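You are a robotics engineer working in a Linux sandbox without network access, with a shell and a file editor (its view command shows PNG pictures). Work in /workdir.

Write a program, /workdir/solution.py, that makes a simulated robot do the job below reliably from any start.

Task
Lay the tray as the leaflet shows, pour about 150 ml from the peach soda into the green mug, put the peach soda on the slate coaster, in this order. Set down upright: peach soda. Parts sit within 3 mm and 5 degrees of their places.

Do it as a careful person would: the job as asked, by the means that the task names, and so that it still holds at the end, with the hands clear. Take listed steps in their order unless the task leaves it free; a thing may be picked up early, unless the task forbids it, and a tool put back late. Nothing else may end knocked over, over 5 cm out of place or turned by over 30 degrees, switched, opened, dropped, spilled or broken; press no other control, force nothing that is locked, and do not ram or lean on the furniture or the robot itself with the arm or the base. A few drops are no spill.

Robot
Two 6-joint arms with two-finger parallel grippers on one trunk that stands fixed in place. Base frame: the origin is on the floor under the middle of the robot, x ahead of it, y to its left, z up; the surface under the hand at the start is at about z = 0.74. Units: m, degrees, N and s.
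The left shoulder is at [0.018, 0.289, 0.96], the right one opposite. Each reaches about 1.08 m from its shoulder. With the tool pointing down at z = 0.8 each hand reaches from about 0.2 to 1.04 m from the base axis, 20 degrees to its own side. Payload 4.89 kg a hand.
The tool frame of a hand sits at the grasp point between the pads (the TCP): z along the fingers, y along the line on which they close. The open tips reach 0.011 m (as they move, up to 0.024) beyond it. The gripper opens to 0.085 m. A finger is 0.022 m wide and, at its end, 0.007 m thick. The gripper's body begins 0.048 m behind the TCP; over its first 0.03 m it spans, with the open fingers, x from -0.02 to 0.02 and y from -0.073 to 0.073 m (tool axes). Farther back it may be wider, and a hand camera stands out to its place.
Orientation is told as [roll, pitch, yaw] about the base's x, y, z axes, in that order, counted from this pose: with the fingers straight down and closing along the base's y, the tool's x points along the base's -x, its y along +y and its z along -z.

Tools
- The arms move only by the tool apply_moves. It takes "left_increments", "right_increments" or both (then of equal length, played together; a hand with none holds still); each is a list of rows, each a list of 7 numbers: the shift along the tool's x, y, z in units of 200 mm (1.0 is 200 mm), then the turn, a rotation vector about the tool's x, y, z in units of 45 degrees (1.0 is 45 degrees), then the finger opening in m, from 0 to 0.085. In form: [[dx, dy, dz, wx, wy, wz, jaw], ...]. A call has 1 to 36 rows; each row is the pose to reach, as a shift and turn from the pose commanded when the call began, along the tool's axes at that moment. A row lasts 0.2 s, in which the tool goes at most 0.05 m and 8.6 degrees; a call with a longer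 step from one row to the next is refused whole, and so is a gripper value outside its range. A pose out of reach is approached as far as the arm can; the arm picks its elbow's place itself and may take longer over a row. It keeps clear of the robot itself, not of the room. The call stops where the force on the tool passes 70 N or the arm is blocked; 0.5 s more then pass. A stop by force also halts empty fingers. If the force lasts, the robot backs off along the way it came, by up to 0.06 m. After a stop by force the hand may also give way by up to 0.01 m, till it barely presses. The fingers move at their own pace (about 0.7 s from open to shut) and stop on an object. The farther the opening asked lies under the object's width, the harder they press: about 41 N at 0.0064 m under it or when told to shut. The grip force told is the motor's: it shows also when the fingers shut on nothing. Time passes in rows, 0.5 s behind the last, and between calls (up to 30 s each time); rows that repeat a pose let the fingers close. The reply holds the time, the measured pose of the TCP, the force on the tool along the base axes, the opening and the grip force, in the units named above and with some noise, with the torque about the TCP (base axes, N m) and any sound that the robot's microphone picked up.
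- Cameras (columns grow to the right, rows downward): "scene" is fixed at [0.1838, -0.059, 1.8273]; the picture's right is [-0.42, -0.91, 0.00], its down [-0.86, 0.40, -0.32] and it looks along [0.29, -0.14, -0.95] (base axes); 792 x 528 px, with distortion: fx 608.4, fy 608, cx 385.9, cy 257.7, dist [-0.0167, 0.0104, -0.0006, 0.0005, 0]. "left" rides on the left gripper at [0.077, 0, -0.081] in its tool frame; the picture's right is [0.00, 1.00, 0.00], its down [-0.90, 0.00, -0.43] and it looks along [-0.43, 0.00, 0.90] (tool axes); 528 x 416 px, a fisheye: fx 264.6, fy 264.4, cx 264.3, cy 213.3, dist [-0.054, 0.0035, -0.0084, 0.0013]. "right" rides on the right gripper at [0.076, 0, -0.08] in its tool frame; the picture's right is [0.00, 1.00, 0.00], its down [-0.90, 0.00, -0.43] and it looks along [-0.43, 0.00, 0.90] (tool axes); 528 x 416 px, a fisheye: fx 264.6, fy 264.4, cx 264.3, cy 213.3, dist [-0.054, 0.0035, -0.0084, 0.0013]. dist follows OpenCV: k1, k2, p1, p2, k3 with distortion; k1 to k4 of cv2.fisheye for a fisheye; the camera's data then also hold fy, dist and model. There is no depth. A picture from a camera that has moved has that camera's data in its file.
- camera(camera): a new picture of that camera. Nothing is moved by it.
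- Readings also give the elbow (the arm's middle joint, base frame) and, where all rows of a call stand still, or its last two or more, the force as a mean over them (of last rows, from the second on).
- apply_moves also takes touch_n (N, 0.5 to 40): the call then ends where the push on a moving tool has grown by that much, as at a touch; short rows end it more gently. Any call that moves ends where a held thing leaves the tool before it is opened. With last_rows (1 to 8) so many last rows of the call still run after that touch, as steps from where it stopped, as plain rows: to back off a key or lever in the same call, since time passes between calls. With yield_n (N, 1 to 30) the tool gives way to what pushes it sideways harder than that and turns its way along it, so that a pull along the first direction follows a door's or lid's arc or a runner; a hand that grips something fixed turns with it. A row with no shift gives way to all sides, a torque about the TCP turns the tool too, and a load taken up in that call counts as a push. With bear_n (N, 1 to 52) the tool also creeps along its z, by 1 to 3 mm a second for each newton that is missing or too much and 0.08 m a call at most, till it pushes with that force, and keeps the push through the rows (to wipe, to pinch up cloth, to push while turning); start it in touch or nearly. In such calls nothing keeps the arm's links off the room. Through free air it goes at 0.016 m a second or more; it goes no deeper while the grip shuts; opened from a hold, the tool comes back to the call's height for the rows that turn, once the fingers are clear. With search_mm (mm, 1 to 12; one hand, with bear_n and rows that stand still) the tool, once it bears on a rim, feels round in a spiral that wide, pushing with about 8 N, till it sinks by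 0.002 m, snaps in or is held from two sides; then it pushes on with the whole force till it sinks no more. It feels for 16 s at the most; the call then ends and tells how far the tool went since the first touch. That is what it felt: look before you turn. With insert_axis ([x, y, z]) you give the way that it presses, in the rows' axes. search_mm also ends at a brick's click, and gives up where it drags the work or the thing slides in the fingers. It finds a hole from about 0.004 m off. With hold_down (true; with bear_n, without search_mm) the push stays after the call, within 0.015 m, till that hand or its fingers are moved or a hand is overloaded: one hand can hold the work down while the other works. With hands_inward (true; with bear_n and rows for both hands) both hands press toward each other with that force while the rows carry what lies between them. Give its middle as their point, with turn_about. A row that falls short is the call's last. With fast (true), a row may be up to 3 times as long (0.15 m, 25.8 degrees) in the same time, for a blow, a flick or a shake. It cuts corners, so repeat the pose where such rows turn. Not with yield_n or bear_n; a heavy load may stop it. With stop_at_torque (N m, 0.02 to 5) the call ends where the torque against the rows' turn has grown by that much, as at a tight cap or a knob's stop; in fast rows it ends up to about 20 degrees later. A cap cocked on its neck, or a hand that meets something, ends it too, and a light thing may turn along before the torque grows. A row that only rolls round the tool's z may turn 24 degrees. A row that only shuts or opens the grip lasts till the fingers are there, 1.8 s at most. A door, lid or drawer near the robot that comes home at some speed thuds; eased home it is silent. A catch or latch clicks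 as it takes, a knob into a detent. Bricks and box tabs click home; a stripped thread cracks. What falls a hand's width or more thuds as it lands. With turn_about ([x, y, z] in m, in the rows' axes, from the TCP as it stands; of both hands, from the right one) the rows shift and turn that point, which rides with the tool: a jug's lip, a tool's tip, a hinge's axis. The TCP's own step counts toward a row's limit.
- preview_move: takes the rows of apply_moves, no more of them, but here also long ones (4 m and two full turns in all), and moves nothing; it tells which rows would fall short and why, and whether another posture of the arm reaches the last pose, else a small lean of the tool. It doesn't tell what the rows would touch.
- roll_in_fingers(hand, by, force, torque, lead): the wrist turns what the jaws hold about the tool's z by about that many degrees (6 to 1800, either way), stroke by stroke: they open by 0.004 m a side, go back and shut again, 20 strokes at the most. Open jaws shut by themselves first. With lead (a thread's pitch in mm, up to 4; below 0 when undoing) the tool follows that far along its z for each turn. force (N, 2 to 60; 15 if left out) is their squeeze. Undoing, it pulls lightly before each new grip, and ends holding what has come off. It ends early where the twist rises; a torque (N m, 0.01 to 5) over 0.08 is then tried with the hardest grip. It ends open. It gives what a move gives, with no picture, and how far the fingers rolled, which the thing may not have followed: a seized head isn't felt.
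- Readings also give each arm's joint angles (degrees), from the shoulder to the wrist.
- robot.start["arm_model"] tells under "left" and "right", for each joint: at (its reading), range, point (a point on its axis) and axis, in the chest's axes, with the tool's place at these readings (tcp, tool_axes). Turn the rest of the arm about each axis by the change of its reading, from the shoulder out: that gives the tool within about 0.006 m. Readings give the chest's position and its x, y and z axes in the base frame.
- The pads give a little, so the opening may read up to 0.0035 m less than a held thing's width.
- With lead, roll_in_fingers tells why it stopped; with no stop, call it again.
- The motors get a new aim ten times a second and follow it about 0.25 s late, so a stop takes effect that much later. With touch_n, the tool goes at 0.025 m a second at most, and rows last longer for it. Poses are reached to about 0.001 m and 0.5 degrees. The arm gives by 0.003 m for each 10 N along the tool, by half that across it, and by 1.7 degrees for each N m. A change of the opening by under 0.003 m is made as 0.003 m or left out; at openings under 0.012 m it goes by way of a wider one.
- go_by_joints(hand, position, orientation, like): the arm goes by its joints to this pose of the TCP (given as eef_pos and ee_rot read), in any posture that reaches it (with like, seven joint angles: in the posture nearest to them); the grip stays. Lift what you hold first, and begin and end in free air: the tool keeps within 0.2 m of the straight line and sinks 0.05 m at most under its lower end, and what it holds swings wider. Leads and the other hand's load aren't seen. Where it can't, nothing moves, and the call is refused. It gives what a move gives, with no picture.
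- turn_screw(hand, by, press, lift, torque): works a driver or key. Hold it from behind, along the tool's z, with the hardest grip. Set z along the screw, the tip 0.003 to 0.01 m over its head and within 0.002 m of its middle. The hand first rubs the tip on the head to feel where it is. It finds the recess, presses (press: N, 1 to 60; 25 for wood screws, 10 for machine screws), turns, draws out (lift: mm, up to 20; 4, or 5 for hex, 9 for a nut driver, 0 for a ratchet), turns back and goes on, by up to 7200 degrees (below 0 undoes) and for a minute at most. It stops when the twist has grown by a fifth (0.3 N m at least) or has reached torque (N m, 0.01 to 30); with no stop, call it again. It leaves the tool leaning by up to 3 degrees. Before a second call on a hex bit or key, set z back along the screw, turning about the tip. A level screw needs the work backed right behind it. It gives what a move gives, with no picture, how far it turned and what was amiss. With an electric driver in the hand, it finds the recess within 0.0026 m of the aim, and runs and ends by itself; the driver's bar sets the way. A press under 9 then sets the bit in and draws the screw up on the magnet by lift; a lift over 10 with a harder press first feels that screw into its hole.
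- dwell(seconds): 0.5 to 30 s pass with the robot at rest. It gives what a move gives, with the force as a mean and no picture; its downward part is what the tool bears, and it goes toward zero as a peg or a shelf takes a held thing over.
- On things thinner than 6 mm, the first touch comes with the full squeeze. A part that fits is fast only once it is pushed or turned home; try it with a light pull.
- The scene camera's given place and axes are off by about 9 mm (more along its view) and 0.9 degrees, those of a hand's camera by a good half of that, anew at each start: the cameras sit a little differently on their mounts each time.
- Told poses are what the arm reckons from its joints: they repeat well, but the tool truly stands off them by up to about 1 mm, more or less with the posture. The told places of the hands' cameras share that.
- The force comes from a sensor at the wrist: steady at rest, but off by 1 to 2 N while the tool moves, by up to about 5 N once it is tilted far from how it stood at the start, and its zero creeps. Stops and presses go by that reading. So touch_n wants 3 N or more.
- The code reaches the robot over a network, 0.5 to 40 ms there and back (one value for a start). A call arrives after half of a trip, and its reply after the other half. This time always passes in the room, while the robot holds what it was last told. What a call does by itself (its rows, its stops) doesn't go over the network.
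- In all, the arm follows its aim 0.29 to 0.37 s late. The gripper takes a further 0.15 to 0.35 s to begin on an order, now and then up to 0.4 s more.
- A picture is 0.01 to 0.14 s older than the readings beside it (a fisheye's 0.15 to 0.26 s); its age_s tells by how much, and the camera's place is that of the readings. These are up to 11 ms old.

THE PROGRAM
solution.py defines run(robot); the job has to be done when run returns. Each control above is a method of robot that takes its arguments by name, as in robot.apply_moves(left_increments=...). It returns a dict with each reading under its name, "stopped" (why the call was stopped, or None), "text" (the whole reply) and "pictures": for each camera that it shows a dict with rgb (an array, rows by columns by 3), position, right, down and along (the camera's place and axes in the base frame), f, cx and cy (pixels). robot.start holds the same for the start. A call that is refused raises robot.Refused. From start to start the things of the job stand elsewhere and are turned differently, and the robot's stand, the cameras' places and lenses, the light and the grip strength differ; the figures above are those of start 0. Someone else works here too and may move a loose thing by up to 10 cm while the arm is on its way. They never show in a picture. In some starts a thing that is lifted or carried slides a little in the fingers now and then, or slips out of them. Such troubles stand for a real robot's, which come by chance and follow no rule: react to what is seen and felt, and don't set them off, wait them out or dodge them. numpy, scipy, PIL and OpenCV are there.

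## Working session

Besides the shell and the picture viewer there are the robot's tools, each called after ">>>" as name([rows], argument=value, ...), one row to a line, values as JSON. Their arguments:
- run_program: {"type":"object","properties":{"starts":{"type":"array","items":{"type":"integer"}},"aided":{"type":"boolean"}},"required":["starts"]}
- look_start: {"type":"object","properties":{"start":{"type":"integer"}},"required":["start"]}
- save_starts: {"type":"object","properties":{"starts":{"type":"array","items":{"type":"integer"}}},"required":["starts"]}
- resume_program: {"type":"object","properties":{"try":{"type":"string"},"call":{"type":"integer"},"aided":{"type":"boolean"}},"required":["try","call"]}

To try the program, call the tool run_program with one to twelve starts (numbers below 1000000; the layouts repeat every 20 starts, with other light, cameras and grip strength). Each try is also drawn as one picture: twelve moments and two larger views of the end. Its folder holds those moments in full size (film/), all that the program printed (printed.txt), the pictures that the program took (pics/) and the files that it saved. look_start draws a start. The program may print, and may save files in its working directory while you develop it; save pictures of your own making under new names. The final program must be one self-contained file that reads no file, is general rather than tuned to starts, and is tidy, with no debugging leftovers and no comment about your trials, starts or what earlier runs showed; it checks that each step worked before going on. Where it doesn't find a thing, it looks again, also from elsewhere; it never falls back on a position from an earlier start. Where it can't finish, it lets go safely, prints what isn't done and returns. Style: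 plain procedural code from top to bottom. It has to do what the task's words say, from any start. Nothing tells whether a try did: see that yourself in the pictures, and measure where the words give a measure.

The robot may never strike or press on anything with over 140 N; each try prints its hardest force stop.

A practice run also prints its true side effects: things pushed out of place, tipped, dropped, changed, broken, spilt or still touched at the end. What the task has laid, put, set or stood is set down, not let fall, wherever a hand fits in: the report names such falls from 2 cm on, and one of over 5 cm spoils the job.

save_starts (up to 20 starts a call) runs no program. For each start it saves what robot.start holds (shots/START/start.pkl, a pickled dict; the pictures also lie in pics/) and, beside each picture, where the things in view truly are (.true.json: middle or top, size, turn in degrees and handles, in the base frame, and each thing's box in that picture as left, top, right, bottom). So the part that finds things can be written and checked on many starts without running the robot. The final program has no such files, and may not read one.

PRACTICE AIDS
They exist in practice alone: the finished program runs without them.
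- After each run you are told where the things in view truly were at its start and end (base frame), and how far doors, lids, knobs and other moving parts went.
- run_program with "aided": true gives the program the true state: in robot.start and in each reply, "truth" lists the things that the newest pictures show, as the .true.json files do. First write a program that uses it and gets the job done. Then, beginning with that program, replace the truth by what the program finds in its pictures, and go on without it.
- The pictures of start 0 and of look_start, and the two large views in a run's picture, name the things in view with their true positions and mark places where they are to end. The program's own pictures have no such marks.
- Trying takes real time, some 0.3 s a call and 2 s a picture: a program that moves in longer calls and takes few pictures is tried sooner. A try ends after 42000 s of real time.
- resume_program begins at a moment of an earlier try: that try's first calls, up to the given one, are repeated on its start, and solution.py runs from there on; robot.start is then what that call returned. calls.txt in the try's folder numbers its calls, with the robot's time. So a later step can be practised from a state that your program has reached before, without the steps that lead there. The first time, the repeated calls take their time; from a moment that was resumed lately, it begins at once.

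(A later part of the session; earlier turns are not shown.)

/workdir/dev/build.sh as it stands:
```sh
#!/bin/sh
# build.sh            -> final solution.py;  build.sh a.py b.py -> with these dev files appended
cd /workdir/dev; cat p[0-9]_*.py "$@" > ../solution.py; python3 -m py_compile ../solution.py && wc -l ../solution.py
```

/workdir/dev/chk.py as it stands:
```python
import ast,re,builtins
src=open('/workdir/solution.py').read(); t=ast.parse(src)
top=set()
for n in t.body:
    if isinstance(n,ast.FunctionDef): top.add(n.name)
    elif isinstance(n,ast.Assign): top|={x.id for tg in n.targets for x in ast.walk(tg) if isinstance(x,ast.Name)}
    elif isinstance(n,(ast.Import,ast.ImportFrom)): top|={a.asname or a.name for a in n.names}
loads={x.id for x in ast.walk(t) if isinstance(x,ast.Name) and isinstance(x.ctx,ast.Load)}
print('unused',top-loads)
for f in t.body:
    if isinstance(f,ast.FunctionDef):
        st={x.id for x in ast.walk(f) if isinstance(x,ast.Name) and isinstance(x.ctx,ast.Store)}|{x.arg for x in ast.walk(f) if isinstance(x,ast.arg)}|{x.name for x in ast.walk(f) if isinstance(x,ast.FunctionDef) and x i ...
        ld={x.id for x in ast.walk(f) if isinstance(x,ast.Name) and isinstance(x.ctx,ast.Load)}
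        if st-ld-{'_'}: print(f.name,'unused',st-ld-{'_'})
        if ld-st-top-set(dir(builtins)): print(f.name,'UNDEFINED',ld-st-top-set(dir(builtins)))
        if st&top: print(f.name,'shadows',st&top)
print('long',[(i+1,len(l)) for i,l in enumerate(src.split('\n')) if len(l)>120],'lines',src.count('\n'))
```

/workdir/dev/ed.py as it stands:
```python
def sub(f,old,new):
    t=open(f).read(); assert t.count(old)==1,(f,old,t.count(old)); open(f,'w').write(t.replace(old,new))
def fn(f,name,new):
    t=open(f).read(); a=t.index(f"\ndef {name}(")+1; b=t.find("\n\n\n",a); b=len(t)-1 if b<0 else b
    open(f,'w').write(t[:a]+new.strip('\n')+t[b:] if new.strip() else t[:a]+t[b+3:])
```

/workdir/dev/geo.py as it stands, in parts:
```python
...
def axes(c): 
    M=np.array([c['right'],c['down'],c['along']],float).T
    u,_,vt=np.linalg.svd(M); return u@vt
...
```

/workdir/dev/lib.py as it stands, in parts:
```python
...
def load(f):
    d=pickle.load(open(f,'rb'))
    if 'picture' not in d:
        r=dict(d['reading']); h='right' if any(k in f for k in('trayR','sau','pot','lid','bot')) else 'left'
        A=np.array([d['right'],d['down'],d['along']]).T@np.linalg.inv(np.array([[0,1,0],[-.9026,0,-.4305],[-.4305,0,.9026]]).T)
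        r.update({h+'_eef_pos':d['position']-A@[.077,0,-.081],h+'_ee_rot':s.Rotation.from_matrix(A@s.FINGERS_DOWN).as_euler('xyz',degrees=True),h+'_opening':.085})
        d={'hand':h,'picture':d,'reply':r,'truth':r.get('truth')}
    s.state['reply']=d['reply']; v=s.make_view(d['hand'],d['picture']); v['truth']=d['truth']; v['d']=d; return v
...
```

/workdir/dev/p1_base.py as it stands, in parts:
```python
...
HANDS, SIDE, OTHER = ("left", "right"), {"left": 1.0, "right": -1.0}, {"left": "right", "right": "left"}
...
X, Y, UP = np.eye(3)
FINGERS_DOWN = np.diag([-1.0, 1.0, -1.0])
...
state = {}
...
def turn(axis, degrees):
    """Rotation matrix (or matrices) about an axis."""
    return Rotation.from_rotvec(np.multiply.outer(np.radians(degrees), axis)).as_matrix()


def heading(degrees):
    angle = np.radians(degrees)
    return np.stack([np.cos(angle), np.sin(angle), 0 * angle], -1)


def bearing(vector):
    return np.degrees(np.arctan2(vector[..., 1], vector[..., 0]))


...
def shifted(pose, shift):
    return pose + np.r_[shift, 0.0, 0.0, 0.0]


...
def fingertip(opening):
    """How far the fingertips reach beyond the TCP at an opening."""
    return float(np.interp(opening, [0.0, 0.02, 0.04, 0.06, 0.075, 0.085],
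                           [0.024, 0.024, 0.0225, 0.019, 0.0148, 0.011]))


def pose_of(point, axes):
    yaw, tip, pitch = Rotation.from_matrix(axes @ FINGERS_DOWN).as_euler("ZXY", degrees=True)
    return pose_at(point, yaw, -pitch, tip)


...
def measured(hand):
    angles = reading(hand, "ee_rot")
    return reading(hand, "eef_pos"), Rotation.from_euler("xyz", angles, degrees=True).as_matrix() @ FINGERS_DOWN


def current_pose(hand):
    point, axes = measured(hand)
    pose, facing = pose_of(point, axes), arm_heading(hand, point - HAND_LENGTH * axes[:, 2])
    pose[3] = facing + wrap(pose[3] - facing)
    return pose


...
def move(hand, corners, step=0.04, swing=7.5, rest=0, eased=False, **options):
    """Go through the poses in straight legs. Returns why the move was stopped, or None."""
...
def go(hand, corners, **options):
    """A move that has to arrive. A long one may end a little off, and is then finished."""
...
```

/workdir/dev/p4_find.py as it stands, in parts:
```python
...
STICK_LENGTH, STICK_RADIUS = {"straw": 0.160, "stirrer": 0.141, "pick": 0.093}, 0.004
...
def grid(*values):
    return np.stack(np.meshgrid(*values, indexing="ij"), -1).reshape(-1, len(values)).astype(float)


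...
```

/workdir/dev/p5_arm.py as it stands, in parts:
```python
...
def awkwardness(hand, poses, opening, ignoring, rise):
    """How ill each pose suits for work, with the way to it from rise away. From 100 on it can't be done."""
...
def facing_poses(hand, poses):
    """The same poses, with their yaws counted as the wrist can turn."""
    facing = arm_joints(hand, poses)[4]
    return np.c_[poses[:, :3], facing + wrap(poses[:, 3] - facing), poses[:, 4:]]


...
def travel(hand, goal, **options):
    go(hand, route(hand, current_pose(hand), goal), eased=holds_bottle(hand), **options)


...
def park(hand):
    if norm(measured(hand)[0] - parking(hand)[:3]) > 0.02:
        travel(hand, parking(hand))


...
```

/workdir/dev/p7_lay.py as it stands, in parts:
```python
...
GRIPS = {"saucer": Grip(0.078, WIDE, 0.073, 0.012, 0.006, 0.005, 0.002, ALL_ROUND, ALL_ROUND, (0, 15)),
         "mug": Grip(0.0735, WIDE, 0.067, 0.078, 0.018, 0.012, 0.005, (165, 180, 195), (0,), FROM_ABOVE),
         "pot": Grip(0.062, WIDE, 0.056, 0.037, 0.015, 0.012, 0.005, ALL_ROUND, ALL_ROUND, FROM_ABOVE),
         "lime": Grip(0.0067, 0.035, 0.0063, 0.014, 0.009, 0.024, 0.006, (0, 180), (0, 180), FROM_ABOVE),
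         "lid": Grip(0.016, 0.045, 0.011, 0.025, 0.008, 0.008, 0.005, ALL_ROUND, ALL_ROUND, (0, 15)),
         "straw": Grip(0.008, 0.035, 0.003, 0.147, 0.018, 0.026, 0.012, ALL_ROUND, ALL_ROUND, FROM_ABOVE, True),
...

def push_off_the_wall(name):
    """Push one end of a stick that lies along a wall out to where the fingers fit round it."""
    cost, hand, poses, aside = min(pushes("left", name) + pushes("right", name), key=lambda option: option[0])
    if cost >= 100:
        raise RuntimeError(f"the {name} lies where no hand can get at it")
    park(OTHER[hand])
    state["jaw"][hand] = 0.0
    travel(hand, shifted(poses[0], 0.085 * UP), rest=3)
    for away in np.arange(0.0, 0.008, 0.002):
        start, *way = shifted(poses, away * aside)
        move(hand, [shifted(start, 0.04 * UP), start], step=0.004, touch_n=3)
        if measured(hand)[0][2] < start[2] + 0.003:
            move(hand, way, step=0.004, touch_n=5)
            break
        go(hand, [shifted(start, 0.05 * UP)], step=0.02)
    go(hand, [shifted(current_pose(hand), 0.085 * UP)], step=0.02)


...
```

View /tmp/a1.png

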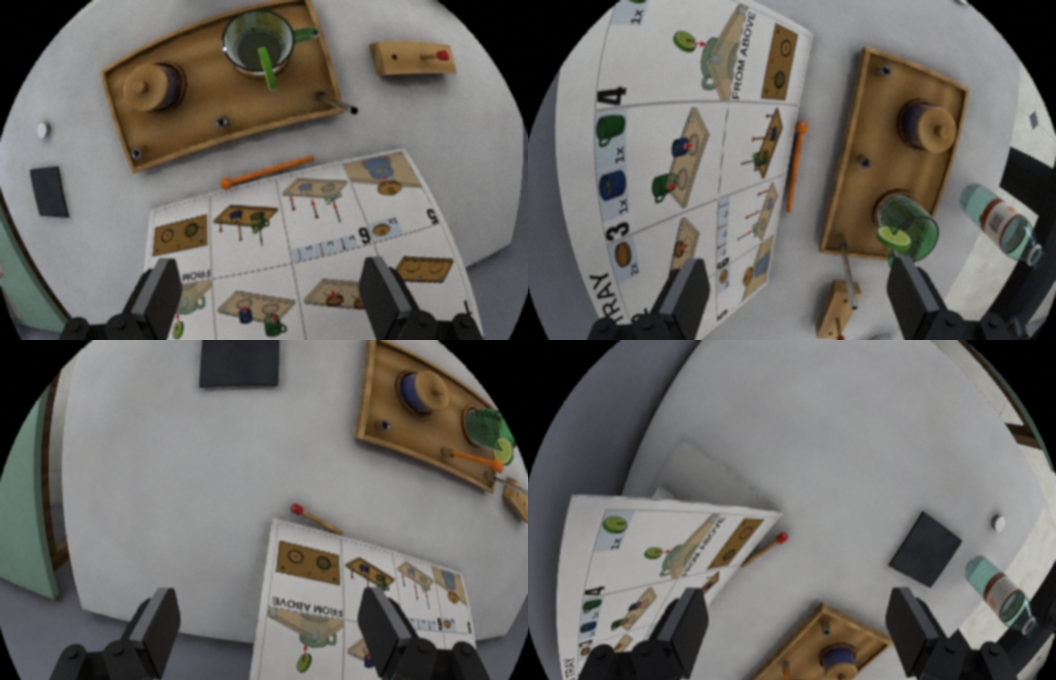

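```bash
cd /workdir/dev; cat p1_base.py; cat ed.py; cat hooks.py; cat sl.sh
```

```text
"""Lay the drinks tray, pour 150 ml of peach soda into the mug and put the bottle on the coaster.

The leaflet asks for: a cork saucer in each recess; the mug on the left saucer with its handle to the
left and the olive pot on the right one; the lime slice on the far side of the mug's rim; the lid on
the pot; straw, stirrer and olive pick in the left, middle and right socket.

A pose of a hand is six numbers: x, y, z of the TCP, then yaw (about the vertical), lean (fingertips
swung forward about the closing line) and tip (about the level line along the yaw), in degrees.
"""
from collections import namedtuple

import cv2
import numpy as np
from scipy.optimize import least_squares
from scipy.spatial.distance import cdist
from scipy.spatial.transform import Rotation

HANDS, SIDE, OTHER = ("left", "right"), {"left": 1.0, "right": -1.0}, {"left": "right", "right": "left"}
ARM_BASE, UPPER_ARM, FOREARM = np.array([0.06, 0.42, 0.96]), 0.425, 0.392
WRIST_ASIDE, WRIST_LINK, HAND_LENGTH = 0.1333, 0.0997, 0.242
X, Y, UP = np.eye(3)
FINGERS_DOWN = np.diag([-1.0, 1.0, -1.0])
WIDE = 0.085
TABLE = 0.74

# Sizes of the things in m. Heights count from a thing's foot; places on the tray are in its own axes.
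TRAY_HALF, TRAY_WALL, TRAY_FLOOR = (0.09, 0.16), 0.024, 0.014
RECESSES, RECESS_FLOOR = {"left saucer": (-0.017, 0.072), "right saucer": (-0.017, -0.072)}, 0.009
SOCKETS = {"straw": (0.061, 0.13), "stirrer": (0.061, 0.0), "pick": (0.061, -0.13)}
SOCKET_TOP, SOCKET_FLOOR, SOCKET_RADIUS = 0.041, 0.015, 0.0077

state = {}


# ---------------------------------------------------------------- geometry

def turn(axis, degrees):
    """Rotation matrix (or matrices) about an axis."""
    return Rotation.from_rotvec(np.multiply.outer(np.radians(degrees), axis)).as_matrix()


def heading(degrees):
    angle = np.radians(degrees)
    return np.stack([np.cos(angle), np.sin(angle), 0 * angle], -1)


def bearing(vector):
    return np.degrees(np.arctan2(vector[..., 1], vector[..., 0]))


def wrap(degrees, period=360.0):
    return (degrees + period / 2) % period - period / 2


def norm(vector):
    return np.linalg.norm(vector, axis=-1)


def unit(vector):
    return vector / (norm(vector)[..., None] + 1e-12)


def pose_at(point, yaw=0.0, lean=0.0, tip=0.0):
    return np.array([*point, yaw, lean, tip], float)


def shifted(pose, shift):
    return pose + np.r_[shift, 0.0, 0.0, 0.0]


def tool_axes(pose):
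    return turn(UP, pose[..., 3]) @ turn(X, pose[..., 5]) @ turn(Y, -pose[..., 4]) @ FINGERS_DOWN


def fingertip(opening):
    """How far the fingertips reach beyond the TCP at an opening."""
    return float(np.interp(opening, [0.0, 0.02, 0.04, 0.06, 0.075, 0.085],
                           [0.024, 0.024, 0.0225, 0.019, 0.0148, 0.011]))


def pose_of(point, axes):
    yaw, tip, pitch = Rotation.from_matrix(axes @ FINGERS_DOWN).as_euler("ZXY", degrees=True)
    return pose_at(point, yaw, -pitch, tip)


def combined(outer, inner):
    """A place is a point and axes. This is the place that inner, given in outer's axes, has in the room."""
    return outer[0] + outer[1] @ inner[0], outer[1] @ inner[1]


def relative(outer, place):
    return (place[0] - outer[0]) @ outer[1], outer[1].T @ place[1]


def tilt_of(place):
    return np.degrees(np.arccos(np.clip(place[1][2, 2], -1, 1)))


def is_lying(place):
    return tilt_of(place) > 45


def arm_base(hand):
    return ARM_BASE * [1, SIDE[hand], 1]


def nearer_hand(point):
    return min(HANDS, key=lambda hand: norm(point - arm_base(hand)))


def arm_heading(hand, wrist):
    """The direction in which the arm points when its wrist is at a place."""
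    out = (wrist - arm_base(hand))[..., :2]
    return bearing(out) + SIDE[hand] * np.degrees(np.arcsin(np.minimum(WRIST_ASIDE / norm(out), 1)))


# ---------------------------------------------------------------- moving

def reading(hand, name):
    return np.array(state["reply"][f"{hand}_{name}"], float)


def measured(hand):
    angles = reading(hand, "ee_rot")
    return reading(hand, "eef_pos"), Rotation.from_euler("xyz", angles, degrees=True).as_matrix() @ FINGERS_DOWN


def current_pose(hand):
    point, axes = measured(hand)
    pose, facing = pose_of(point, axes), arm_heading(hand, point - HAND_LENGTH * axes[:, 2])
    pose[3] = facing + wrap(pose[3] - facing)
    return pose


def sample_path(corners, step, swing, eased=False):
    """Poses along straight legs, no farther apart than step (m) and swing (degrees)."""
    poses = []
    for a, b in zip(corners[:-1], corners[1:]):
        rows = max(norm(b[:3] - a[:3]) / step, norm(b[3:] - a[3:]) / swing)
        if rows < 1e-6:
            continue
        count = int(np.ceil(rows * np.pi / 2 + 1 if eased else rows))
        part = np.arange(1, count + 1) / count
        poses.extend(a + np.outer((1 - np.cos(np.pi * part)) / 2 if eased else part, b - a))
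    return np.array(poses or [corners[-1]])


def move(hand, corners, step=0.04, swing=7.5, rest=0, eased=False, **options):
    """Go through the poses in straight legs. Returns why the move was stopped, or None."""
    poses = sample_path([current_pose(hand), *corners], step, swing, eased)
    goals = list(zip(poses[:, :3], tool_axes(poses)))
    goals += goals[-1:] * rest
    while goals:
        start, rows, last = measured(hand), [], np.zeros(6)
        while goals and len(rows) < 36:
            point, axes = relative(start, goals[0])
            aim = np.r_[point, Rotation.from_matrix(axes).as_rotvec(degrees=True)]
            if rows and norm(aim[3:]) > 150:
                break
            excess = max(norm(aim[:3] - last[:3]) / 0.049, norm(aim[3:] - last[3:]) / 8.5, 1.0)
            last = last + (aim - last) / excess
            rows.append([*map(float, last[:3] / 0.2), *map(float, last[3:] / 45), state["jaw"][hand]])
            if excess == 1.0 or len(rows) == 36:
                goals.pop(0)
        state["reply"] = state["robot"].apply_moves(**{f"{hand}_increments": rows}, **options)
        if state["reply"]["stopped"]:
            return state["reply"]["stopped"]
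    return None


def go(hand, corners, **options):
    """A move that has to arrive. A long one may end a little off, and is then finished."""
    for way in (corners, corners[-1:]):
        stopped = move(hand, way, **options)
        miss = norm(measured(hand)[0] - corners[-1][:3])
        if stopped or miss > 0.025:
            break
        if miss < 0.008:
            return
    raise RuntimeError(f"the {hand} hand did not get where it was sent ({stopped or 'out of reach'})")


def wait(seconds):
    state["reply"] = state["robot"].dwell(seconds=seconds)


def set_jaw(hand, opening):
    state["jaw"][hand] = float(np.clip(opening, 0.0, WIDE))
    rows = [[0.0] * 6 + [state["jaw"][hand]]] * 2
    state["reply"] = state["robot"].apply_moves(**{f"{hand}_increments": rows})
    return float(reading(hand, "opening"))


def sub(f,old,new):
    t=open(f).read(); assert t.count(old)==1,(f,old,t.count(old)); open(f,'w').write(t.replace(old,new))
def fn(f,name,new):
    t=open(f).read(); a=t.index(f"\ndef {name}(")+1; b=t.find("\n\n\n",a); b=len(t)-1 if b<0 else b
    open(f,'w').write(t[:a]+new.strip('\n')+t[b:] if new.strip() else t[:a]+t[b+3:])

# ======== dev hooks
import pickle, time, traceback
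np.set_printoptions(precision=1,suppress=True,linewidth=200)
DEV={'n':0,'truth':None,'last':{}}
NM={'saucer':'cork saucer','pot':'olive pot','lid':'olive pot lid','mug':'green mug','lime':'lime slice','block':'straw block','coaster':'slate coaster','bottle':'peach soda','tray':'drinks tray','straw':'steel straw','stirrer':'stirrer','pick':'olive pick'}
MID={'saucer':(0,0,.008),'pot':(0,0,.025),'lid':(0,0,.016),'mug':(.0175,0,.044),'lime':(0,0,0),'block':(0,0,.018),'coaster':(0,0,.004),'bottle':(0,0,.107),'tray':(0,0,.0205),'straw':(0,0,.08),'stirrer':(0,0,.0705),'pick':(0,0,.0465)}
def log(*a):
    with open('log.txt','a') as f: print(f"{state['reply'].get('t',0):6.1f}",*a,file=f)
def versus(name,place=None):
    k=kind_of(name); place=state['things'].get(name) if place is None else place
    if place is None: return 'none'
    if k not in NM: return f"{place[0]*1000}"
    c=place[0]+place[1]@MID[k]; L=[t for t in DEV['truth'] or [] if t['name']==NM[k] and 'centre' in t]
    s=f"{c*1000} tilt {tilt_of(place):.1f} yaw {bearing(place[1][:,0]):.1f}"
    if not L: return s
    t=min(L,key=lambda t:norm(t['centre']-c))
    return s+f" | err {(c-t['centre'])*1000} ttilt {t['tilt']}"+(f" tyaw {t['yaw']}" if k in('mug','lime') else '')
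def wrapped(fn,after=None,before=None):
    f=globals()[fn]
    def g(*a,**k):
        if before: before(*a,**k)
        r=f(*a,**k)
        if after: after(r,*a,**k)
        return r
    globals()[fn]=g
def take_view(hand):
    r=state['robot'].camera(camera=hand); DEV['n']+=1; DEV['truth']=r.get('truth')
    pickle.dump({'hand':hand,'picture':dict(r['pictures'][hand]),'reply':{k:v for k,v in state['reply'].items() if k not in('pictures','truth')},'truth':r.get('truth'),
                 'state':{k:v for k,v in state.items() if k not in('robot','reply')}},open(f"v{DEV['n']}.pkl",'wb'))
    log(f"view v{DEV['n']}",hand)
    for t in DEV['truth'] or []:
        if 'centre' in t and 'saucer' not in t['name'] and 'slat' not in t['name']:
            o=DEV['last'].get(t['name']); DEV['last'][t['name']]=np.array(t['centre'])
            if o is not None and norm(o-t['centre'])>0.004 and t['name'] not in [NM[kind_of(n)] for n in set(state['taken'])-state['laid']]+[DEV.get('cur')]: log('!!MOVED',t['name'],o*1000,t['centre'],t['tilt'])
    return make_view(hand,r['pictures'][hand])
def _mv(r,hand,corners,**k):
    DEV['truth']=state['reply'].get('truth')
    if hand in state['load']:
        n,held=state['load'][hand]; c=combined(measured(hand),held); c=c[0]+c[1]@MID[kind_of(n)]
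        L=[t for t in DEV['truth'] or [] if t['name']==NM[kind_of(n)] and 'centre' in t]
        if L:
            t=min(L,key=lambda t:norm(t['centre']-c)); d=(t['centre']-measured(hand)[0])@measured(hand)[1]*1000
            if DEV.get('inhand',(0,))[0]==n and norm(d-DEV['inhand'][1])>1.9: log('!!SLID',n,d-DEV['inhand'][1],'ttilt',t['tilt'])
            DEV['inhand']=n,d
    elif not state['load']: DEV.pop('inhand',0)
    snd=[l for l in state['reply']['text'].split('\n') if not l.startswith(('left_','right_','chest','t:','left joints','right joints'))and 'as much as was asked' not in l and l.strip()]
    if r or snd or 'touch_n' in k: log('  move',hand,'off',(measured(hand)[0]-corners[-1][:3])*1000,'F',reading(hand,'ft_force'),'TOUCH' if r and 'as much as' in r else '','!!'+' '.join(snd)[:300] if snd else '')
wrapped('move',_mv)
wrapped('fit_outline',lambda r,*a,**k:DEV.update(q=r[1]))
wrapped('set_jaw',lambda r,hand,o:log('  jaw',hand,round(o*1000,1),round(r*1000,1),'N',reading(hand,'grip_force')))
wrapped('calibrate',lambda r,hand,*a:log('calibrate',hand,state['mount'][hand]*1000,round(r[1],2)))
wrapped('spot',lambda r,name,*a,**k:log('spot',name,r,versus(name)))
wrapped('still_there',lambda r,name,*a,**k:log('  there' if r else '!!NOT there',name,f"q {DEV['q']:.2f}",versus(name)))
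wrapped('plan_grip',lambda r,name,*a:len(a)>1 and log('plan',name,round(r[0]),r[1:]))
wrapped('search_outline',lambda r,*a,**k:DEV.update(q=r[1]))
wrapped('best_fallen',lambda r,name,g,v,l:log('!!fallen',name,len(v),versus(name,r) if r else None))
wrapped('take',lambda r,name:DEV.update(cur=NM[kind_of(name)]))
wrapped('check_load',lambda r,hand,*a:log('  load',state['load'][hand][0],f"q {DEV['q']:.2f}",'d',(state['load'][hand][1][0]-DEV['held'])*1000,versus(state['load'][hand][0],combined(measured(hand),state['load'][hand][1]))),lambda hand,*a:DEV.update(held=state['load'][hand][1][0]))
wrapped('lower',lambda r,hand,pose,*a:log('  lower' if r else '!!lower failed',(measured(hand)[0]-pose[:3])*1000,pose[3:]))
wrapped('misplacement',lambda r,hand,name,*a:log('SITS' if r<.6 else '!!SITS NOT',name,round(r,2),(state['things'][name][0]-goal_of(name)[0])*1000,f"tilt {tilt_of(state['things'][name]):.1f}"))
wrapped('route',lambda r,hand,*a:log('  route',hand,len(r),'z',round(r[0][2],3),'to',r[-1]*[1000,1000,1000,1,1,1]))
wrapped('ml_in_mug',lambda r,*a:log('  ML',round(r,1),'real',round(time.time()-DEV['t0'])))
wrapped('tilt_bottle',lambda r,h,y,b,**k:log('  tilt',round(b,1),'real',round(time.time()-DEV['t0'])))
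wrapped('lid_is_down',lambda r,h:log('  lid down' if r else '!!LID COCKED',versus('lid')))
wrapped('put_back',before=lambda h:log('!!put back'))
DEV['t0']=time.time()
_run=run
def run(robot):
    _run(robot); log('END')
#!/bin/bash
# sl.sh run from-regex to-regex : compact slice of a log
sed -n "/$2/,/$3/p" /workdir/runs/$1/log.txt | grep -v -E "route|slat|plan |fallen [a-z]+ 1 |there tray" | awk '$2=="view"{v=$3;next}{print v,$0}' | sed -E 's/ +/ /g; s/\[ /[/g; s/the commanded pose is now the measured one//' | cut -c1-${4:-150}
```

```bash
cd /workdir/dev; sed -n 430,695p p7_lay.py; cat p9_run.py
```

```text
    return slides[np.argmax(np.convolve(redness, np.ones(7), "same"))]


def follow_bottle(hand, view):
    """See whether the bottle has slid or turned between the pads."""
    place, closing, still = combined(view["tool"], state["load"][hand][1]), view["tool"][1][:, 1], np.zeros(3)
    (across, _, up), pivot = place[1].T, view["tool"][0] + 0.004 * view["tool"][1][:, 2]
    drift = 0.0005 + 0.1 * max(band_slide(view, place) - 0.004, 0.0)
    freedom = np.array([np.r_[0.004 * up, still], np.r_[0.001 * closing, still], np.r_[drift * across, still],
                        np.r_[still, 0.12 * closing], np.r_[still, 0.002 * across]]).T
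    seen, share = place, 0.0
    for angle in np.radians(sorted(range(-20, 21, 5), key=abs)):
        point, axes = nudged(place, np.r_[still, angle * closing], pivot)
        guess = point - band_slide(view, (point, axes)) * axes[:, 2], axes
        trial = fit_outline(held_bottle_outline, guess, [view], freedom, (8, 4, 2.5), pivot)
        seen, share = trial if trial[1] > share + 0.03 else (seen, share)
        if share > 0.8:
            break
    point, axes = relative(place, seen)
    if share > 0.4 and (abs(point[2]) > 0.003 or tilt_of((point, axes)) > 2.5):
        change = point * [1, 0, 1], turn(Y, np.degrees(np.arcsin(axes[0, 2])))
        state["load"][hand] = "bottle", combined(state["load"][hand][1], change)


def follow_slide(hand, view):
    """See whether a low thing has slid down in the fingers."""
    name, held = state["load"][hand]
    place, closing, still = combined(view["tool"], held), view["tool"][1][:, 1], np.zeros(3)
    freedom = np.array([np.r_[0.004 * UP, still], np.r_[0.001 * closing, still],
                        np.r_[still, 0.02 * closing * (name != "lime")], np.r_[still, 0.03 * UP * (name == "mug")]]).T
    height = grip_of(name).height
    pinch = place[0] + height * place[1][:, 2]
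    (point, axes), share = place, 0.0
    for drop in np.outer(np.arange(0.0, 0.03, 0.007), UP):
        guess = place[0] - drop, place[1]
        trial = fit_outline(OUTLINES[kind_of(name)], guess, [view], freedom, (12, 5, 2.5), pinch - drop)
        if trial[1] > 1.4 * share:
            (point, axes), share = trial
    slide = point + height * axes[:, 2] - pinch
    if share > 0.45 and slide[2] < -0.0015:
        state["load"][hand] = name, relative(view["tool"], (point - (slide @ closing) * closing, axes))


def check_load(hand):
    """Make sure that the hand still holds its thing, and see how. Returns the view that this took."""
    name, view = state["load"][hand][0], take_view(hand)
    if not is_holding(hand):
        raise RuntimeError(f"the {name} has slipped out of the fingers")
    if name == "bottle":
        follow_bottle(hand, view)
    elif name not in ("lid", *STICK_LENGTH):
        follow_slide(hand, view)
    return view


# ---------------------------------------------------------------- setting down

def pose_for(hand, goal, yaw):
    """The pose near a yaw in which the hand has its load at a goal."""
    name, (point, axes) = state["load"][hand]
    pose = pose_of(goal[0], goal[1] @ axes.T)
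    pose[3] = yaw + wrap(pose[3] - yaw, 360 / len(grip_of(name).turns))
    return shifted(pose, -tool_axes(pose) @ point)


def best_yaw(hand, goal):
    name = state["load"][hand][0]
    poses = facing_poses(hand, np.array([pose_for(hand, goal, yaw) for yaw in grip_of(name).turns]))
    return poses[np.argmin(grip_costs(hand, name, poses) + np.abs(poses[:, 3] - current_pose(hand)[3]) / 300), 3]


def base_is_there(base, views):
    """Refine the tray's place, or see that the coaster, which the bottle partly hides, has not been moved."""
    things = state["things"]
    before, there = things[base], still_there(base, views, 0.3)
    if base == "coaster" and norm(things[base][0] - before[0]) < 0.012:
        things[base] = before
    return there


def check_seat(hand, name, views):
    """Refine the place where a thing is to go. Returns False if that has been moved away."""
    base = "coaster" if name == "bottle" else "tray"
    if base == "tray" and abs(current_pose(hand)[4]) > STEEP_LEAN:
        return True  # a hand that leans so far sees too little of the tray
    if not base_is_there(base, views):
        find_again(hand, base, views)
        return False
    if name == "lime":
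        still_there("mug", views)
    return True


def lower(hand, pose, leeway):
    """Lower the load till it touches, and dab round that spot till it sinks into its seat. Returns whether it did."""
    name = state["load"][hand][0]
    grip, deepest = grip_of(name), -0.002 if name == "lime" else -0.008
    over = np.r_[pose[:2], measured(hand)[0][2], pose[3:]]
    move(hand, [over, shifted(pose, (grip.seat + 0.005) * UP)], step=0.004, touch_n=4)
    for count in range(24 if name in STICK_LENGTH else 8):
        aim = shifted(pose, 0.0013 * leeway * np.sqrt(count) * heading(137.5 * count))
        if count:
            clear = max(measured(hand)[0][2] - pose[2], grip.seat) + 0.004
            go(hand, [np.r_[measured(hand)[0][:2], pose[2] + clear, pose[3:]], shifted(aim, clear * UP)])
        move(hand, [shifted(aim, deepest * UP)], step=0.002, touch_n=4)
        if not is_holding(hand):
            raise RuntimeError(f"the {name} has slipped out of the fingers")
        if measured(hand)[0][2] - pose[2] < leeway * grip.play:
            return True
    return False


def let_go(hand):
    """Open the fingers where the load stands and draw them clear."""
    name, held = state["load"].pop(hand)
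    place = combined(measured(hand), held)
    set_jaw(hand, grip_of(name).wide)
    state["things"][name] = place
    pose = current_pose(hand)
    go(hand, [shifted(pose, way_out(name, pose))], step=0.025, rest=3)


def put_back(hand):
    """Set what a hand holds down where it was taken from."""
    name = state["load"][hand][0]
    pose = pose_for(hand, state["things"][name], state["taken"][name][3])
    park(OTHER[hand])
    travel(hand, shifted(pose, (grip_of(name).seat + 0.025) * UP))
    lower(hand, pose, 1.4)
    let_go(hand)


def set_down(hand):
    """Carry the load to its place, seat it there and let go. Returns False where it does not go in."""
    name = state["load"][hand][0]
    above = (grip_of(name).seat + 0.025) * UP
    for leeway in (1.0, 1.2, 1.4):
        yaw = best_yaw(hand, goal_of(name))
        park(OTHER[hand])
        travel(hand, shifted(pose_for(hand, goal_of(name), yaw), above), rest=3)
        if check_seat(hand, name, [check_load(hand)]):
            pose = pose_for(hand, goal_of(name), yaw)
            if lower(hand, pose, leeway):
                let_go(hand)
                point, axes = state["things"][name]
                state["things"][name] = np.r_[point[:2], goal_of(name)[0][2]], turn(UP, bearing(axes[:, 0]))
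                return True
            go(hand, [shifted(pose, above)], step=0.02)
    return False


def misplacement(hand, name):
    """Look how far a thing that was set down is from its place, in parts of what is allowed."""
    things, pose, goal = state["things"], current_pose(hand), goal_of(name)[0]
    if name == "bottle":
        views = [look_down(hand, goal, 1.05)]
    elif abs(pose[4]) > STEEP_LEAN or norm(pose[:2] - goal[:2]) > 0.03:
        views = [look_down(hand, goal, goal[2] + STICK_LENGTH.get(name, 0.05) + 0.08)]
    else:
        views = [take_view(hand)]
    base_is_there("coaster" if name == "bottle" else "tray", views)
    if name in STICK_LENGTH:
        things[name] = goal_of(name)
    if not still_there(name, views, 0.4 if name == "bottle" else 0.55):
        find_fallen(hand, name, goal)
    place = relative(goal_of(name), things[name])
    turned = abs(wrap(bearing(place[1][:, 0]), 360 / len(GRIPS[name].turns))) if name in ("mug", "lime") else 0.0
    off = norm(np.r_[middle_of(name, place)[:2], place[0][2]])
    if name in STACKED_ON:
        off = max(off, norm((things[name][0] - goal_of(STACKED_ON[name])[0])[:2]))
    return max(off / (0.005 if name == "bottle" else 0.003), turned / 5, tilt_of(place) / 7)


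def centre_between_jaws(hand, name, along, higher=0.0):
    """Line a thing up in its seat by shutting the jaws on it along a bearing."""
    grip, yaw = GRIPS[name], current_pose(hand)[3]
    poses = grip_poses(hand, grip._replace(height=grip.height + higher), goal_of(name), ALL_ROUND, 0)
    costs = grip_costs(hand, name, poses)
    pose = poses[np.argmin(costs + np.abs(wrap(poses[:, 3] + 90 - along, 180)) / 5 + np.abs(poses[:, 3] - yaw) / 200)]
    if costs.min() < 100:
        state["jaw"][hand] = grip.wide
        travel(hand, shifted(pose, 0.07 * UP), rest=3)
        if not move(hand, [pose], step=0.005, touch_n=5):
            set_jaw(hand, grip.width - 0.002)
            set_jaw(hand, grip.width + 0.004)
            set_jaw(hand, grip.wide)
        go(hand, [shifted(pose, 0.06 * UP)], step=0.02, rest=3)


def straighten(hand, name):
    """Stand a stick that leans in its socket upright, or centre the lid along with the pot under it."""
    things = state["things"]
    if name in STICK_LENGTH:
        centre_between_jaws(hand, name, bearing(things[name][1][:, 2]))
        return
    for along in (0, 90):
        centre_between_jaws(hand, "pot", along)
    for part in ("pot", "lid"):
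        things[part] = goal_of(part)


def lid_is_down(hand):
    """Feel for the top of the lid's knob with the shut fingers."""
    pose = pose_at(goal_of("lid")[0] + (LID_HEIGHT + fingertip(0.0)) * UP, current_pose(hand)[3])
    state["jaw"][hand] = 0.0
    travel(hand, shifted(pose, 0.02 * UP), rest=3)
    move(hand, [shifted(pose, -0.005 * UP)], step=0.0015, touch_n=3)
    rise = measured(hand)[0][2] - pose[2]
    go(hand, [shifted(pose, 0.07 * UP)], step=0.02)
    set_jaw(hand, WIDE)
    return rise < 0.002


def seat_lid(hand):
    """Where the lid sits cocked on the rim, pinch its knob upright so that it drops in. Returns whether it is down."""
    for along in (0, 90, 45, 135) * 2:
        if lid_is_down(hand):
            return True
        centre_between_jaws(hand, "lid", along, LID_PLUG)
    return lid_is_down(hand)


def settle(hand, name):
    """The misplacement of a thing that was set down, once a cocked lid or a leaning stick has been put right."""
    if name == "lid" and not seat_lid(hand):
        return np.inf
    error = misplacement(hand, name)
    for _ in range(8):
        if name in ("lid", *STICK_LENGTH) and 0.65 < error < 2:
            straighten(hand, name)
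            error = misplacement(hand, name)
    return error


def bring(name):
    """Take a thing to its place, and again where it does not sit well. What carries other parts has to sit best."""
    for allowed in np.linspace({"saucer": 0.42, "mug": 0.5, "pot": 0.5}.get(kind_of(name), 0.6), 1.0, 4):
        hand = next(iter(state["load"]), None) or take(name)
        if not set_down(hand):
            put_back(hand)
        elif settle(hand, name) < (1.0 if name in ("lid", *STICK_LENGTH) else allowed):
            state["laid"].add(name)
            return
    raise RuntimeError(f"the {name} does not go into its place")


def review(wanted):
    """Look over the light parts again and put them right. A stick may rock over well after it was let go."""
    for allowed in np.linspace(wanted, 1.0, 8):
        all_well = True
        for name in ("lime", "straw", "stirrer", "pick", "lid"):
            hand = nearer_hand(goal_of(name)[0])
            error = misplacement(hand, name)
            if name != "lime" and allowed < error < 2:
                straighten(hand, name)
                error, all_well = settle(hand, name), False
            if error > 1.2:
                state["laid"].discard(name)
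                despite_slips(bring, name)
                all_well = False
        if all_well:
            return
        wait(20)
    raise RuntimeError("a part does not stay at its place")


# ---------------------------------------------------------------- the job

def despite_slips(work, name):
    """Do some work with a thing. Where that slips out of the fingers, find it and begin again."""
    for _ in range(4):
        try:
            return work(name)
        except RuntimeError:
            emptied = [hand for hand in state["load"] if not is_holding(hand)]
            if not emptied:
                raise
        print(f"The {name} slipped out of the fingers.")
        state["load"].clear()
        find_fallen(emptied[0], name, measured(emptied[0])[0])
    raise RuntimeError(f"the {name} keeps slipping out of the fingers")


def run(robot):
    state.clear()
    state.update(robot=robot, reply=robot.start, things={}, load={}, width={}, taken={}, vacated=[], laid=set(),
                 jaw=dict.fromkeys(HANDS, WIDE), mount={hand: np.zeros(6) for hand in HANDS})
    parts = "left saucer", "right saucer", "mug", "pot", "lime", "lid", "straw", "stirrer", "pick"
    steps = [(f"lay the {name}", despite_slips, bring, name) for name in parts]
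    steps += [("check the tray", review, 0.68), ("look at the coaster", look_closely, "coaster"),
              ("pour the soda", despite_slips, serve, "bottle"),
              ("put the bottle on the coaster", despite_slips, bring, "bottle"), ("the last check", review, 0.8)]
    try:
        survey()
        while steps:
            _, work, *arguments = steps[0]
            work(*arguments)
            steps.pop(0)
        print("The tray is laid, the soda is poured and the bottle stands on the coaster.")
    except (RuntimeError, robot.Refused) as trouble:
        print(f"Stopped, as {trouble}. Not done: {', '.join(step[0] for step in steps)}.")
    try:
        for hand in list(state["load"]):
            put_back(hand)
        for hand in HANDS:
            park(hand)
    except (RuntimeError, robot.Refused) as trouble:
        print(f"The hands stay where they are, as {trouble}.")
```

```bash
cd /workdir/dev; mkdir -p bak10; cp p[0-9]_*.py bak10/
cat > /tmp/e.py <<'EOF'
import sys; sys.path.insert(0,'/workdir/dev')
from ed import *
f='p7_lay.py'
fn(f,'pushes','')
fn(f,'push_off_the_wall','''
def roll_off_the_wall(name):
    """Press shut fingers on a stick that lies along a wall, and roll it out to where the fingers fit round it."""
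    (point, axes), grip, options = state["things"][name], GRIPS[name], []
    top = point + (STICK_LENGTH[name] / 2 if name == "straw" else grip.height) * axes[:, 2] + grip.width / 2 * UP
    for side, yaw, lean in grid((-90, 90), range(0, 360, 90), (0, 8, 16)):
        out = heading(bearing(axes[:, 2]) + side)
        tool = turn(np.cross(UP, out), lean) @ turn(UP, bearing(out) + yaw) @ FINGERS_DOWN
        way = [pose_of(top + far * out - fingertip(0.0) * tool[:, 2], tool) for far in (-0.002, 0.012, 0.03)]
        for hand in HANDS:
            poses = facing_poses(hand, np.array(way))
            cost = (awkwardness(hand, poses[:1], 0.0, [name, "leaflet", "tray"], 0.085 * UP).sum()
                    + awkwardness(hand, poses[1:], 0.0, [name], 0.085 * UP).sum())
            options.append((cost + lean / 4, hand, poses[0], out))
    cost, hand, pose, out = min(options, key=lambda option: option[0])
    if cost >= 100:
        raise RuntimeError(f"the {name} lies where no hand can get at it")
    park(OTHER[hand])
    state["jaw"][hand] = 0.0
    travel(hand, shifted(pose, 0.085 * UP), rest=3)
    for far in (0.0, 0.008, 0.016):
        start = shifted(pose, far * out)
        move(hand, [shifted(start, 0.02 * UP), shifted(start, -0.004 * UP)], step=0.003, touch_n=3)
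        if measured(hand)[0][2] < start[2] + 0.003:
            move(hand, [shifted(current_pose(hand), 0.016 * out)], step=0.002, bear_n=4)
        go(hand, [shifted(current_pose(hand), 0.025 * UP)], step=0.01)
    go(hand, [shifted(start, 0.085 * UP)], step=0.02)
''')
sub(f,'        push_off_the_wall(name)','        roll_off_the_wall(name)')
EOF
python3 /tmp/e.py; sed -i "s/push_off_the_wall/roll_off_the_wall/" x18.py; ./build.sh hooks.py x18.py; python3 chk.py 2>&1 | cut -c1-200 | tail -5
```

```text
2076 ../solution.py
unused {'traceback'}
pads_outline unused {'eye'}
run UNDEFINED {'trouble'}
long [(2003, 258), (2004, 233), (2026, 168), (2032, 211), (2041, 130), (2044, 186), (2045, 212), (2056, 281), (2057, 123), (2058, 193), (2071, 16129), (2074, 135)] lines 2076
```

>>> resume_program(try="039_start231", call=157, aided=true)

```text
start 231: the program ran to its end; ended at 517 s after 73 calls; force stops 0; side effects: none; picture: runs/045_start231/film.png
truly, at the start (base frame, m): cork saucer middle [0.562, 0.312, 0.748], turned 47.0 degrees; cork saucer middle [0.462, -0.203, 0.748], turned 170.0 degrees; green mug middle [0.867, 0.396, 0.784], turned 60.0 degrees; lime slice middle [0.475, 0.493, 0.78], turned -29.0 degrees; olive pot middle [0.654, -0.227, 0.765], turned -43.0 degrees; olive pot lid middle [0.511, -0.412, 0.756], turned -64.0 degrees; steel straw middle [0.661, 0.3, 0.826], turned -91.0 degrees; stirrer middle [0.662, 0.4, 0.816], turned -91.0 degrees; olive pick middle [0.661, 0.35, 0.792], turned -91.0 degrees; peach soda middle [0.467, 0.07, 0.847], turned -53.0 degrees; slate coaster top [0.69, -0.359, 0.748], turned 162.0 degrees; bottle cap middle [0.571, -0.294, 0.748], turned -164.0 degrees
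truly, at the end (base frame, m): cork saucer middle [0.622, 0.122, 0.757], turned 17.0 degrees; cork saucer middle [0.623, -0.022, 0.757], turned -175.0 degrees; green mug middle [0.622, 0.139, 0.797], turned 90.0 degrees; lime slice middle [0.657, 0.122, 0.841], turned 0.0 degrees; olive pot middle [0.623, -0.023, 0.778], turned -37.0 degrees; olive pot lid middle [0.623, -0.023, 0.811], turned -37.0 degrees; steel straw middle [0.705, 0.178, 0.835], turned -105.0 degrees; stirrer middle [0.701, 0.05, 0.826], turned 48.0 degrees; olive pick middle [0.661, 0.35, 0.792], turned -91.0 degrees; peach soda middle [0.467, 0.07, 0.847], turned -53.0 degrees; slate coaster top [0.69, -0.359, 0.748], turned 162.0 degrees; drinks tray middle [0.64, 0.05, 0.76], turned -90.0 degrees; leaflet middle [0.897, 0.093, 0.873], turned -91.0 degrees; straw block middle [0.661, 0.35, 0.758], turned -91.0 degrees; bottle cap middle [0.571, -0.294, 0.748], turned -164.0 degrees; garnish dish middle [0.506, 0.476, 0.76], turned -119.0 degrees
done
```

```bash
cd /workdir/dev; ./sl.sh 045_start231 "lay in the open" "END" 140 | head -60; OMP_NUM_THREADS=1 python3 - <<'EOF'
import pickle,glob
for n in range(1,30):
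    try: v=pickle.load(open(f'/workdir/runs/045_start231/v{n}.pkl','rb'))
    except FileNotFoundError: break
    print(n,[(t['name'][-5:],t['centre'],t['tilt']) for t in v['truth'] if t['name'] in('steel straw',)])
EOF
```

```text
 326.0 !!lay in the open stirrer
 326.0 !!push stirrer
 355.4 move right off [0.7 -0.5 4.4] F [0. -0.5 1.8] TOUCH 
 362.1 move right off [0.7 0.6 3.8] F [0. -0.8 1.6] TOUCH 
 368.8 move right off [0.4 -0. 4.4] F [-0.5 -0.3 1.7] TOUCH 
v8 400.4 !!fallen stirrer 3 [760.1 88.2 746.7] tilt 87.8 yaw -91.1 | err [-0.9 2.2 -0.3] ttilt 88
v8 400.4 !!lay in the open stirrer
v8 423.7 move left off [0.5 0. -0.3] F [-0.3 -0.7 0.4] 
v8 426.5 jaw left 3.0 8.1 N 20.2
v8 432.3 !!SLID stirrer [-0.3 -0.8 2. ] ttilt 89
v8 435.3 move left off [0.1 -0.2 3.6] F [0.1 0.5 0.9] TOUCH 
v8 436.8 jaw left 40.0 40.3 N 0.1
v12 464.5 !!fallen stirrer 3 [453.6 -224. 746.7] tilt 87.8 yaw -59.9 | err [-1.4 -0. -0.3] ttilt 88
v13 474.2 there stirrer q 0.95 [454.5 -224.3 746.7] tilt 87.8 yaw -59.9 | err [-0.5 -0.3 -0.3] ttilt 88
v14 475.7 there stirrer q 0.97 [455.1 -224.5 746.7] tilt 87.8 yaw -59.8 | err [0.1 -0.5 -0.3] ttilt 88
v14 478.7 move right off [0.2 -0.1 -0.3] F [0.3 -1.1 0.1] 
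v14 482.1 jaw right 13.0 18.0 N 16.6
v15 490.0 load stirrer q 0.97 d [0. 0. 0.] [702.3 49.8 875.8] tilt 0.2 yaw 30.1 | err [0.3 -0.2 0.8] ttilt 1
v15 492.1 move right off [0.3 -0.4 -0.6] F [-0.8 -2.3 1.1] 
v15 496.3 move right off [-0. 0.1 9.7] F [-0.2 -2.1 1.7] TOUCH 
v15 496.3 lower [-0. 0.1 1.7] [30.2 45. 0. ]
v15 498.0 jaw right 40.0 39.7 N 0.1
v16 503.2 there stirrer q 1.00 [702.6 50.8 825.3] tilt 1.7 yaw -0.1 | err [0.6 -0.2 -0.7] ttilt 1
v16 503.2 !!SITS NOT stirrer 0.74 [0.1 0.1 0. ] tilt 1.7
v16 510.1 move right off [0.5 -0.2 -0.3] F [0.4 -0.8 0.2] 
v16 512.3 jaw right 16.0 17.7 N 4.0
v16 513.6 jaw right 22.0 22.0 N 0.0
v16 515.1 jaw right 40.0 40.0 N 0.1
v17 517.2 there stirrer q 0.88 [701.1 48.4 825.7] tilt 0.6 yaw -0.1 | err [0.1 -1.6 -0.3] ttilt 0
v17 517.2 SITS stirrer 0.29 [-0.2 -0.2 0. ] tilt 0.6
1 [('straw', [0.705, 0.178, 0.835], 4)]
2 [('straw', [0.705, 0.178, 0.835], 4)]
3 [('straw', [0.705, 0.178, 0.835], 4)]
4 [('straw', [0.705, 0.178, 0.835], 4)]
5 [('straw', [0.705, 0.178, 0.835], 4)]
6 [('straw', [0.705, 0.178, 0.835], 4)]
7 [('straw', [0.705, 0.178, 0.835], 4)]
8 [('straw', [0.705, 0.178, 0.835], 4)]
9 [('straw', [0.705, 0.178, 0.835], 4)]
10 [('straw', [0.705, 0.178, 0.835], 4)]
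11 [('straw', [0.705, 0.178, 0.835], 4)]
12 [('straw', [0.705, 0.178, 0.835], 4)]
13 [('straw', [0.705, 0.178, 0.835], 4)]
14 [('straw', [0.705, 0.178, 0.835], 4)]
15 [('straw', [0.705, 0.178, 0.835], 4)]
16 [('straw', [0.705, 0.178, 0.835], 4)]
17 [('straw', [0.705, 0.178, 0.835], 4)]
```

>>> resume_program(try="039_start225", call=316, aided=true)

```text
start 225: the program ran to its end; ended at 693 s after 44 calls; force stops 0; side effects: none; picture: runs/046_start225/film.png
truly, at the start (base frame, m): cork saucer middle [0.458, 0.241, 0.748], turned -81.0 degrees; cork saucer middle [0.467, -0.018, 0.748], turned 11.0 degrees; green mug middle [0.578, 0.371, 0.784], turned -101.0 degrees; lime slice middle [0.428, 0.485, 0.78], turned -2.0 degrees; olive pot middle [0.755, -0.272, 0.765], turned 15.0 degrees; olive pot lid middle [0.776, -0.112, 0.756], turned 0.0 degrees; steel straw middle [0.699, 0.351, 0.826], turned -101.0 degrees; stirrer middle [0.718, 0.449, 0.816], turned -101.0 degrees; olive pick middle [0.708, 0.4, 0.792], turned -101.0 degrees; peach soda middle [0.5, -0.282, 0.847], turned -150.0 degrees; slate coaster top [0.628, -0.239, 0.748], turned 7.0 degrees; straw block middle [0.708, 0.4, 0.758], turned -101.0 degrees; garnish dish middle [0.463, 0.483, 0.76], turned -92.0 degrees; drinks tray middle [0.64, 0.1, 0.76], turned -90.0 degrees
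truly, at the end (base frame, m): cork saucer middle [0.622, 0.17, 0.757], turned -94.0 degrees; cork saucer middle [0.624, 0.028, 0.757], turned 11.0 degrees; green mug middle [0.623, 0.19, 0.797], turned 90.0 degrees; lime slice middle [0.658, 0.172, 0.841], turned 0.0 degrees; olive pot middle [0.624, 0.028, 0.778], turned 37.0 degrees; olive pot lid middle [0.624, 0.027, 0.811], turned 26.0 degrees; steel straw middle [0.701, 0.23, 0.835], turned -75.0 degrees; stirrer middle [0.7, 0.1, 0.825], turned 174.0 degrees; olive pick middle [0.7, -0.03, 0.802], turned 19.0 degrees; peach soda middle [0.5, -0.282, 0.847], turned -150.0 degrees; slate coaster top [0.628, -0.239, 0.748], turned 7.0 degrees; drinks tray middle [0.64, 0.1, 0.76], turned -90.0 degrees; slate coaster middle [0.628, -0.239, 0.744], turned 7.0 degrees; leaflet middle [0.988, 0.042, 0.873], turned -96.0 degrees; garnish dish middle [0.463, 0.483, 0.76], turned -92.0 degrees; bottle cap middle [0.527, -0.383, 0.748], turned -150.0 degrees
done
```

>>> resume_program(try="034_start171", call=201, aided=true)

```text
start 171: the program ran to its end; ended at 602 s after 71 calls; force stops 0; side effects: none; picture: runs/047_start171/film.png
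truly, at the start (base frame, m): cork saucer middle [0.562, 0.312, 0.748], turned 47.0 degrees; cork saucer middle [0.462, -0.203, 0.748], turned 170.0 degrees; green mug middle [0.867, 0.396, 0.784], turned 60.0 degrees; lime slice middle [0.475, 0.493, 0.78], turned -29.0 degrees; olive pot middle [0.654, -0.227, 0.765], turned -43.0 degrees; olive pot lid middle [0.511, -0.412, 0.756], turned -64.0 degrees; steel straw middle [0.661, 0.3, 0.826], turned -91.0 degrees; stirrer middle [0.662, 0.4, 0.816], turned -91.0 degrees; olive pick middle [0.661, 0.35, 0.792], turned -91.0 degrees; peach soda middle [0.467, 0.07, 0.847], turned -53.0 degrees; slate coaster top [0.69, -0.359, 0.748], turned 162.0 degrees; garnish dish middle [0.506, 0.476, 0.76], turned -119.0 degrees; straw block middle [0.661, 0.35, 0.758], turned -91.0 degrees
truly, at the end (base frame, m): cork saucer middle [0.623, 0.122, 0.757], turned 17.0 degrees; cork saucer middle [0.623, -0.023, 0.757], turned -174.0 degrees; green mug middle [0.622, 0.14, 0.797], turned 90.0 degrees; lime slice middle [0.656, 0.122, 0.841], turned -1.0 degrees; olive pot middle [0.623, -0.023, 0.778], turned -37.0 degrees; olive pot lid middle [0.623, -0.024, 0.811], turned -33.0 degrees; steel straw middle [0.7, 0.18, 0.835], turned -75.0 degrees; stirrer middle [0.701, 0.05, 0.825], turned -161.0 degrees; olive pick middle [0.66, 0.35, 0.792], turned -91.0 degrees; peach soda middle [0.467, 0.07, 0.847], turned -53.0 degrees; slate coaster top [0.69, -0.359, 0.748], turned 162.0 degrees; drinks tray middle [0.64, 0.05, 0.76], turned -90.0 degrees; leaflet middle [0.897, 0.093, 0.873], turned -91.0 degrees; straw block middle [0.66, 0.35, 0.758], turned -91.0 degrees; bottle cap middle [0.571, -0.294, 0.748], turned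 -164.0 degrees; garnish dish middle [0.506, 0.476, 0.76], turned -119.0 degrees
done
```

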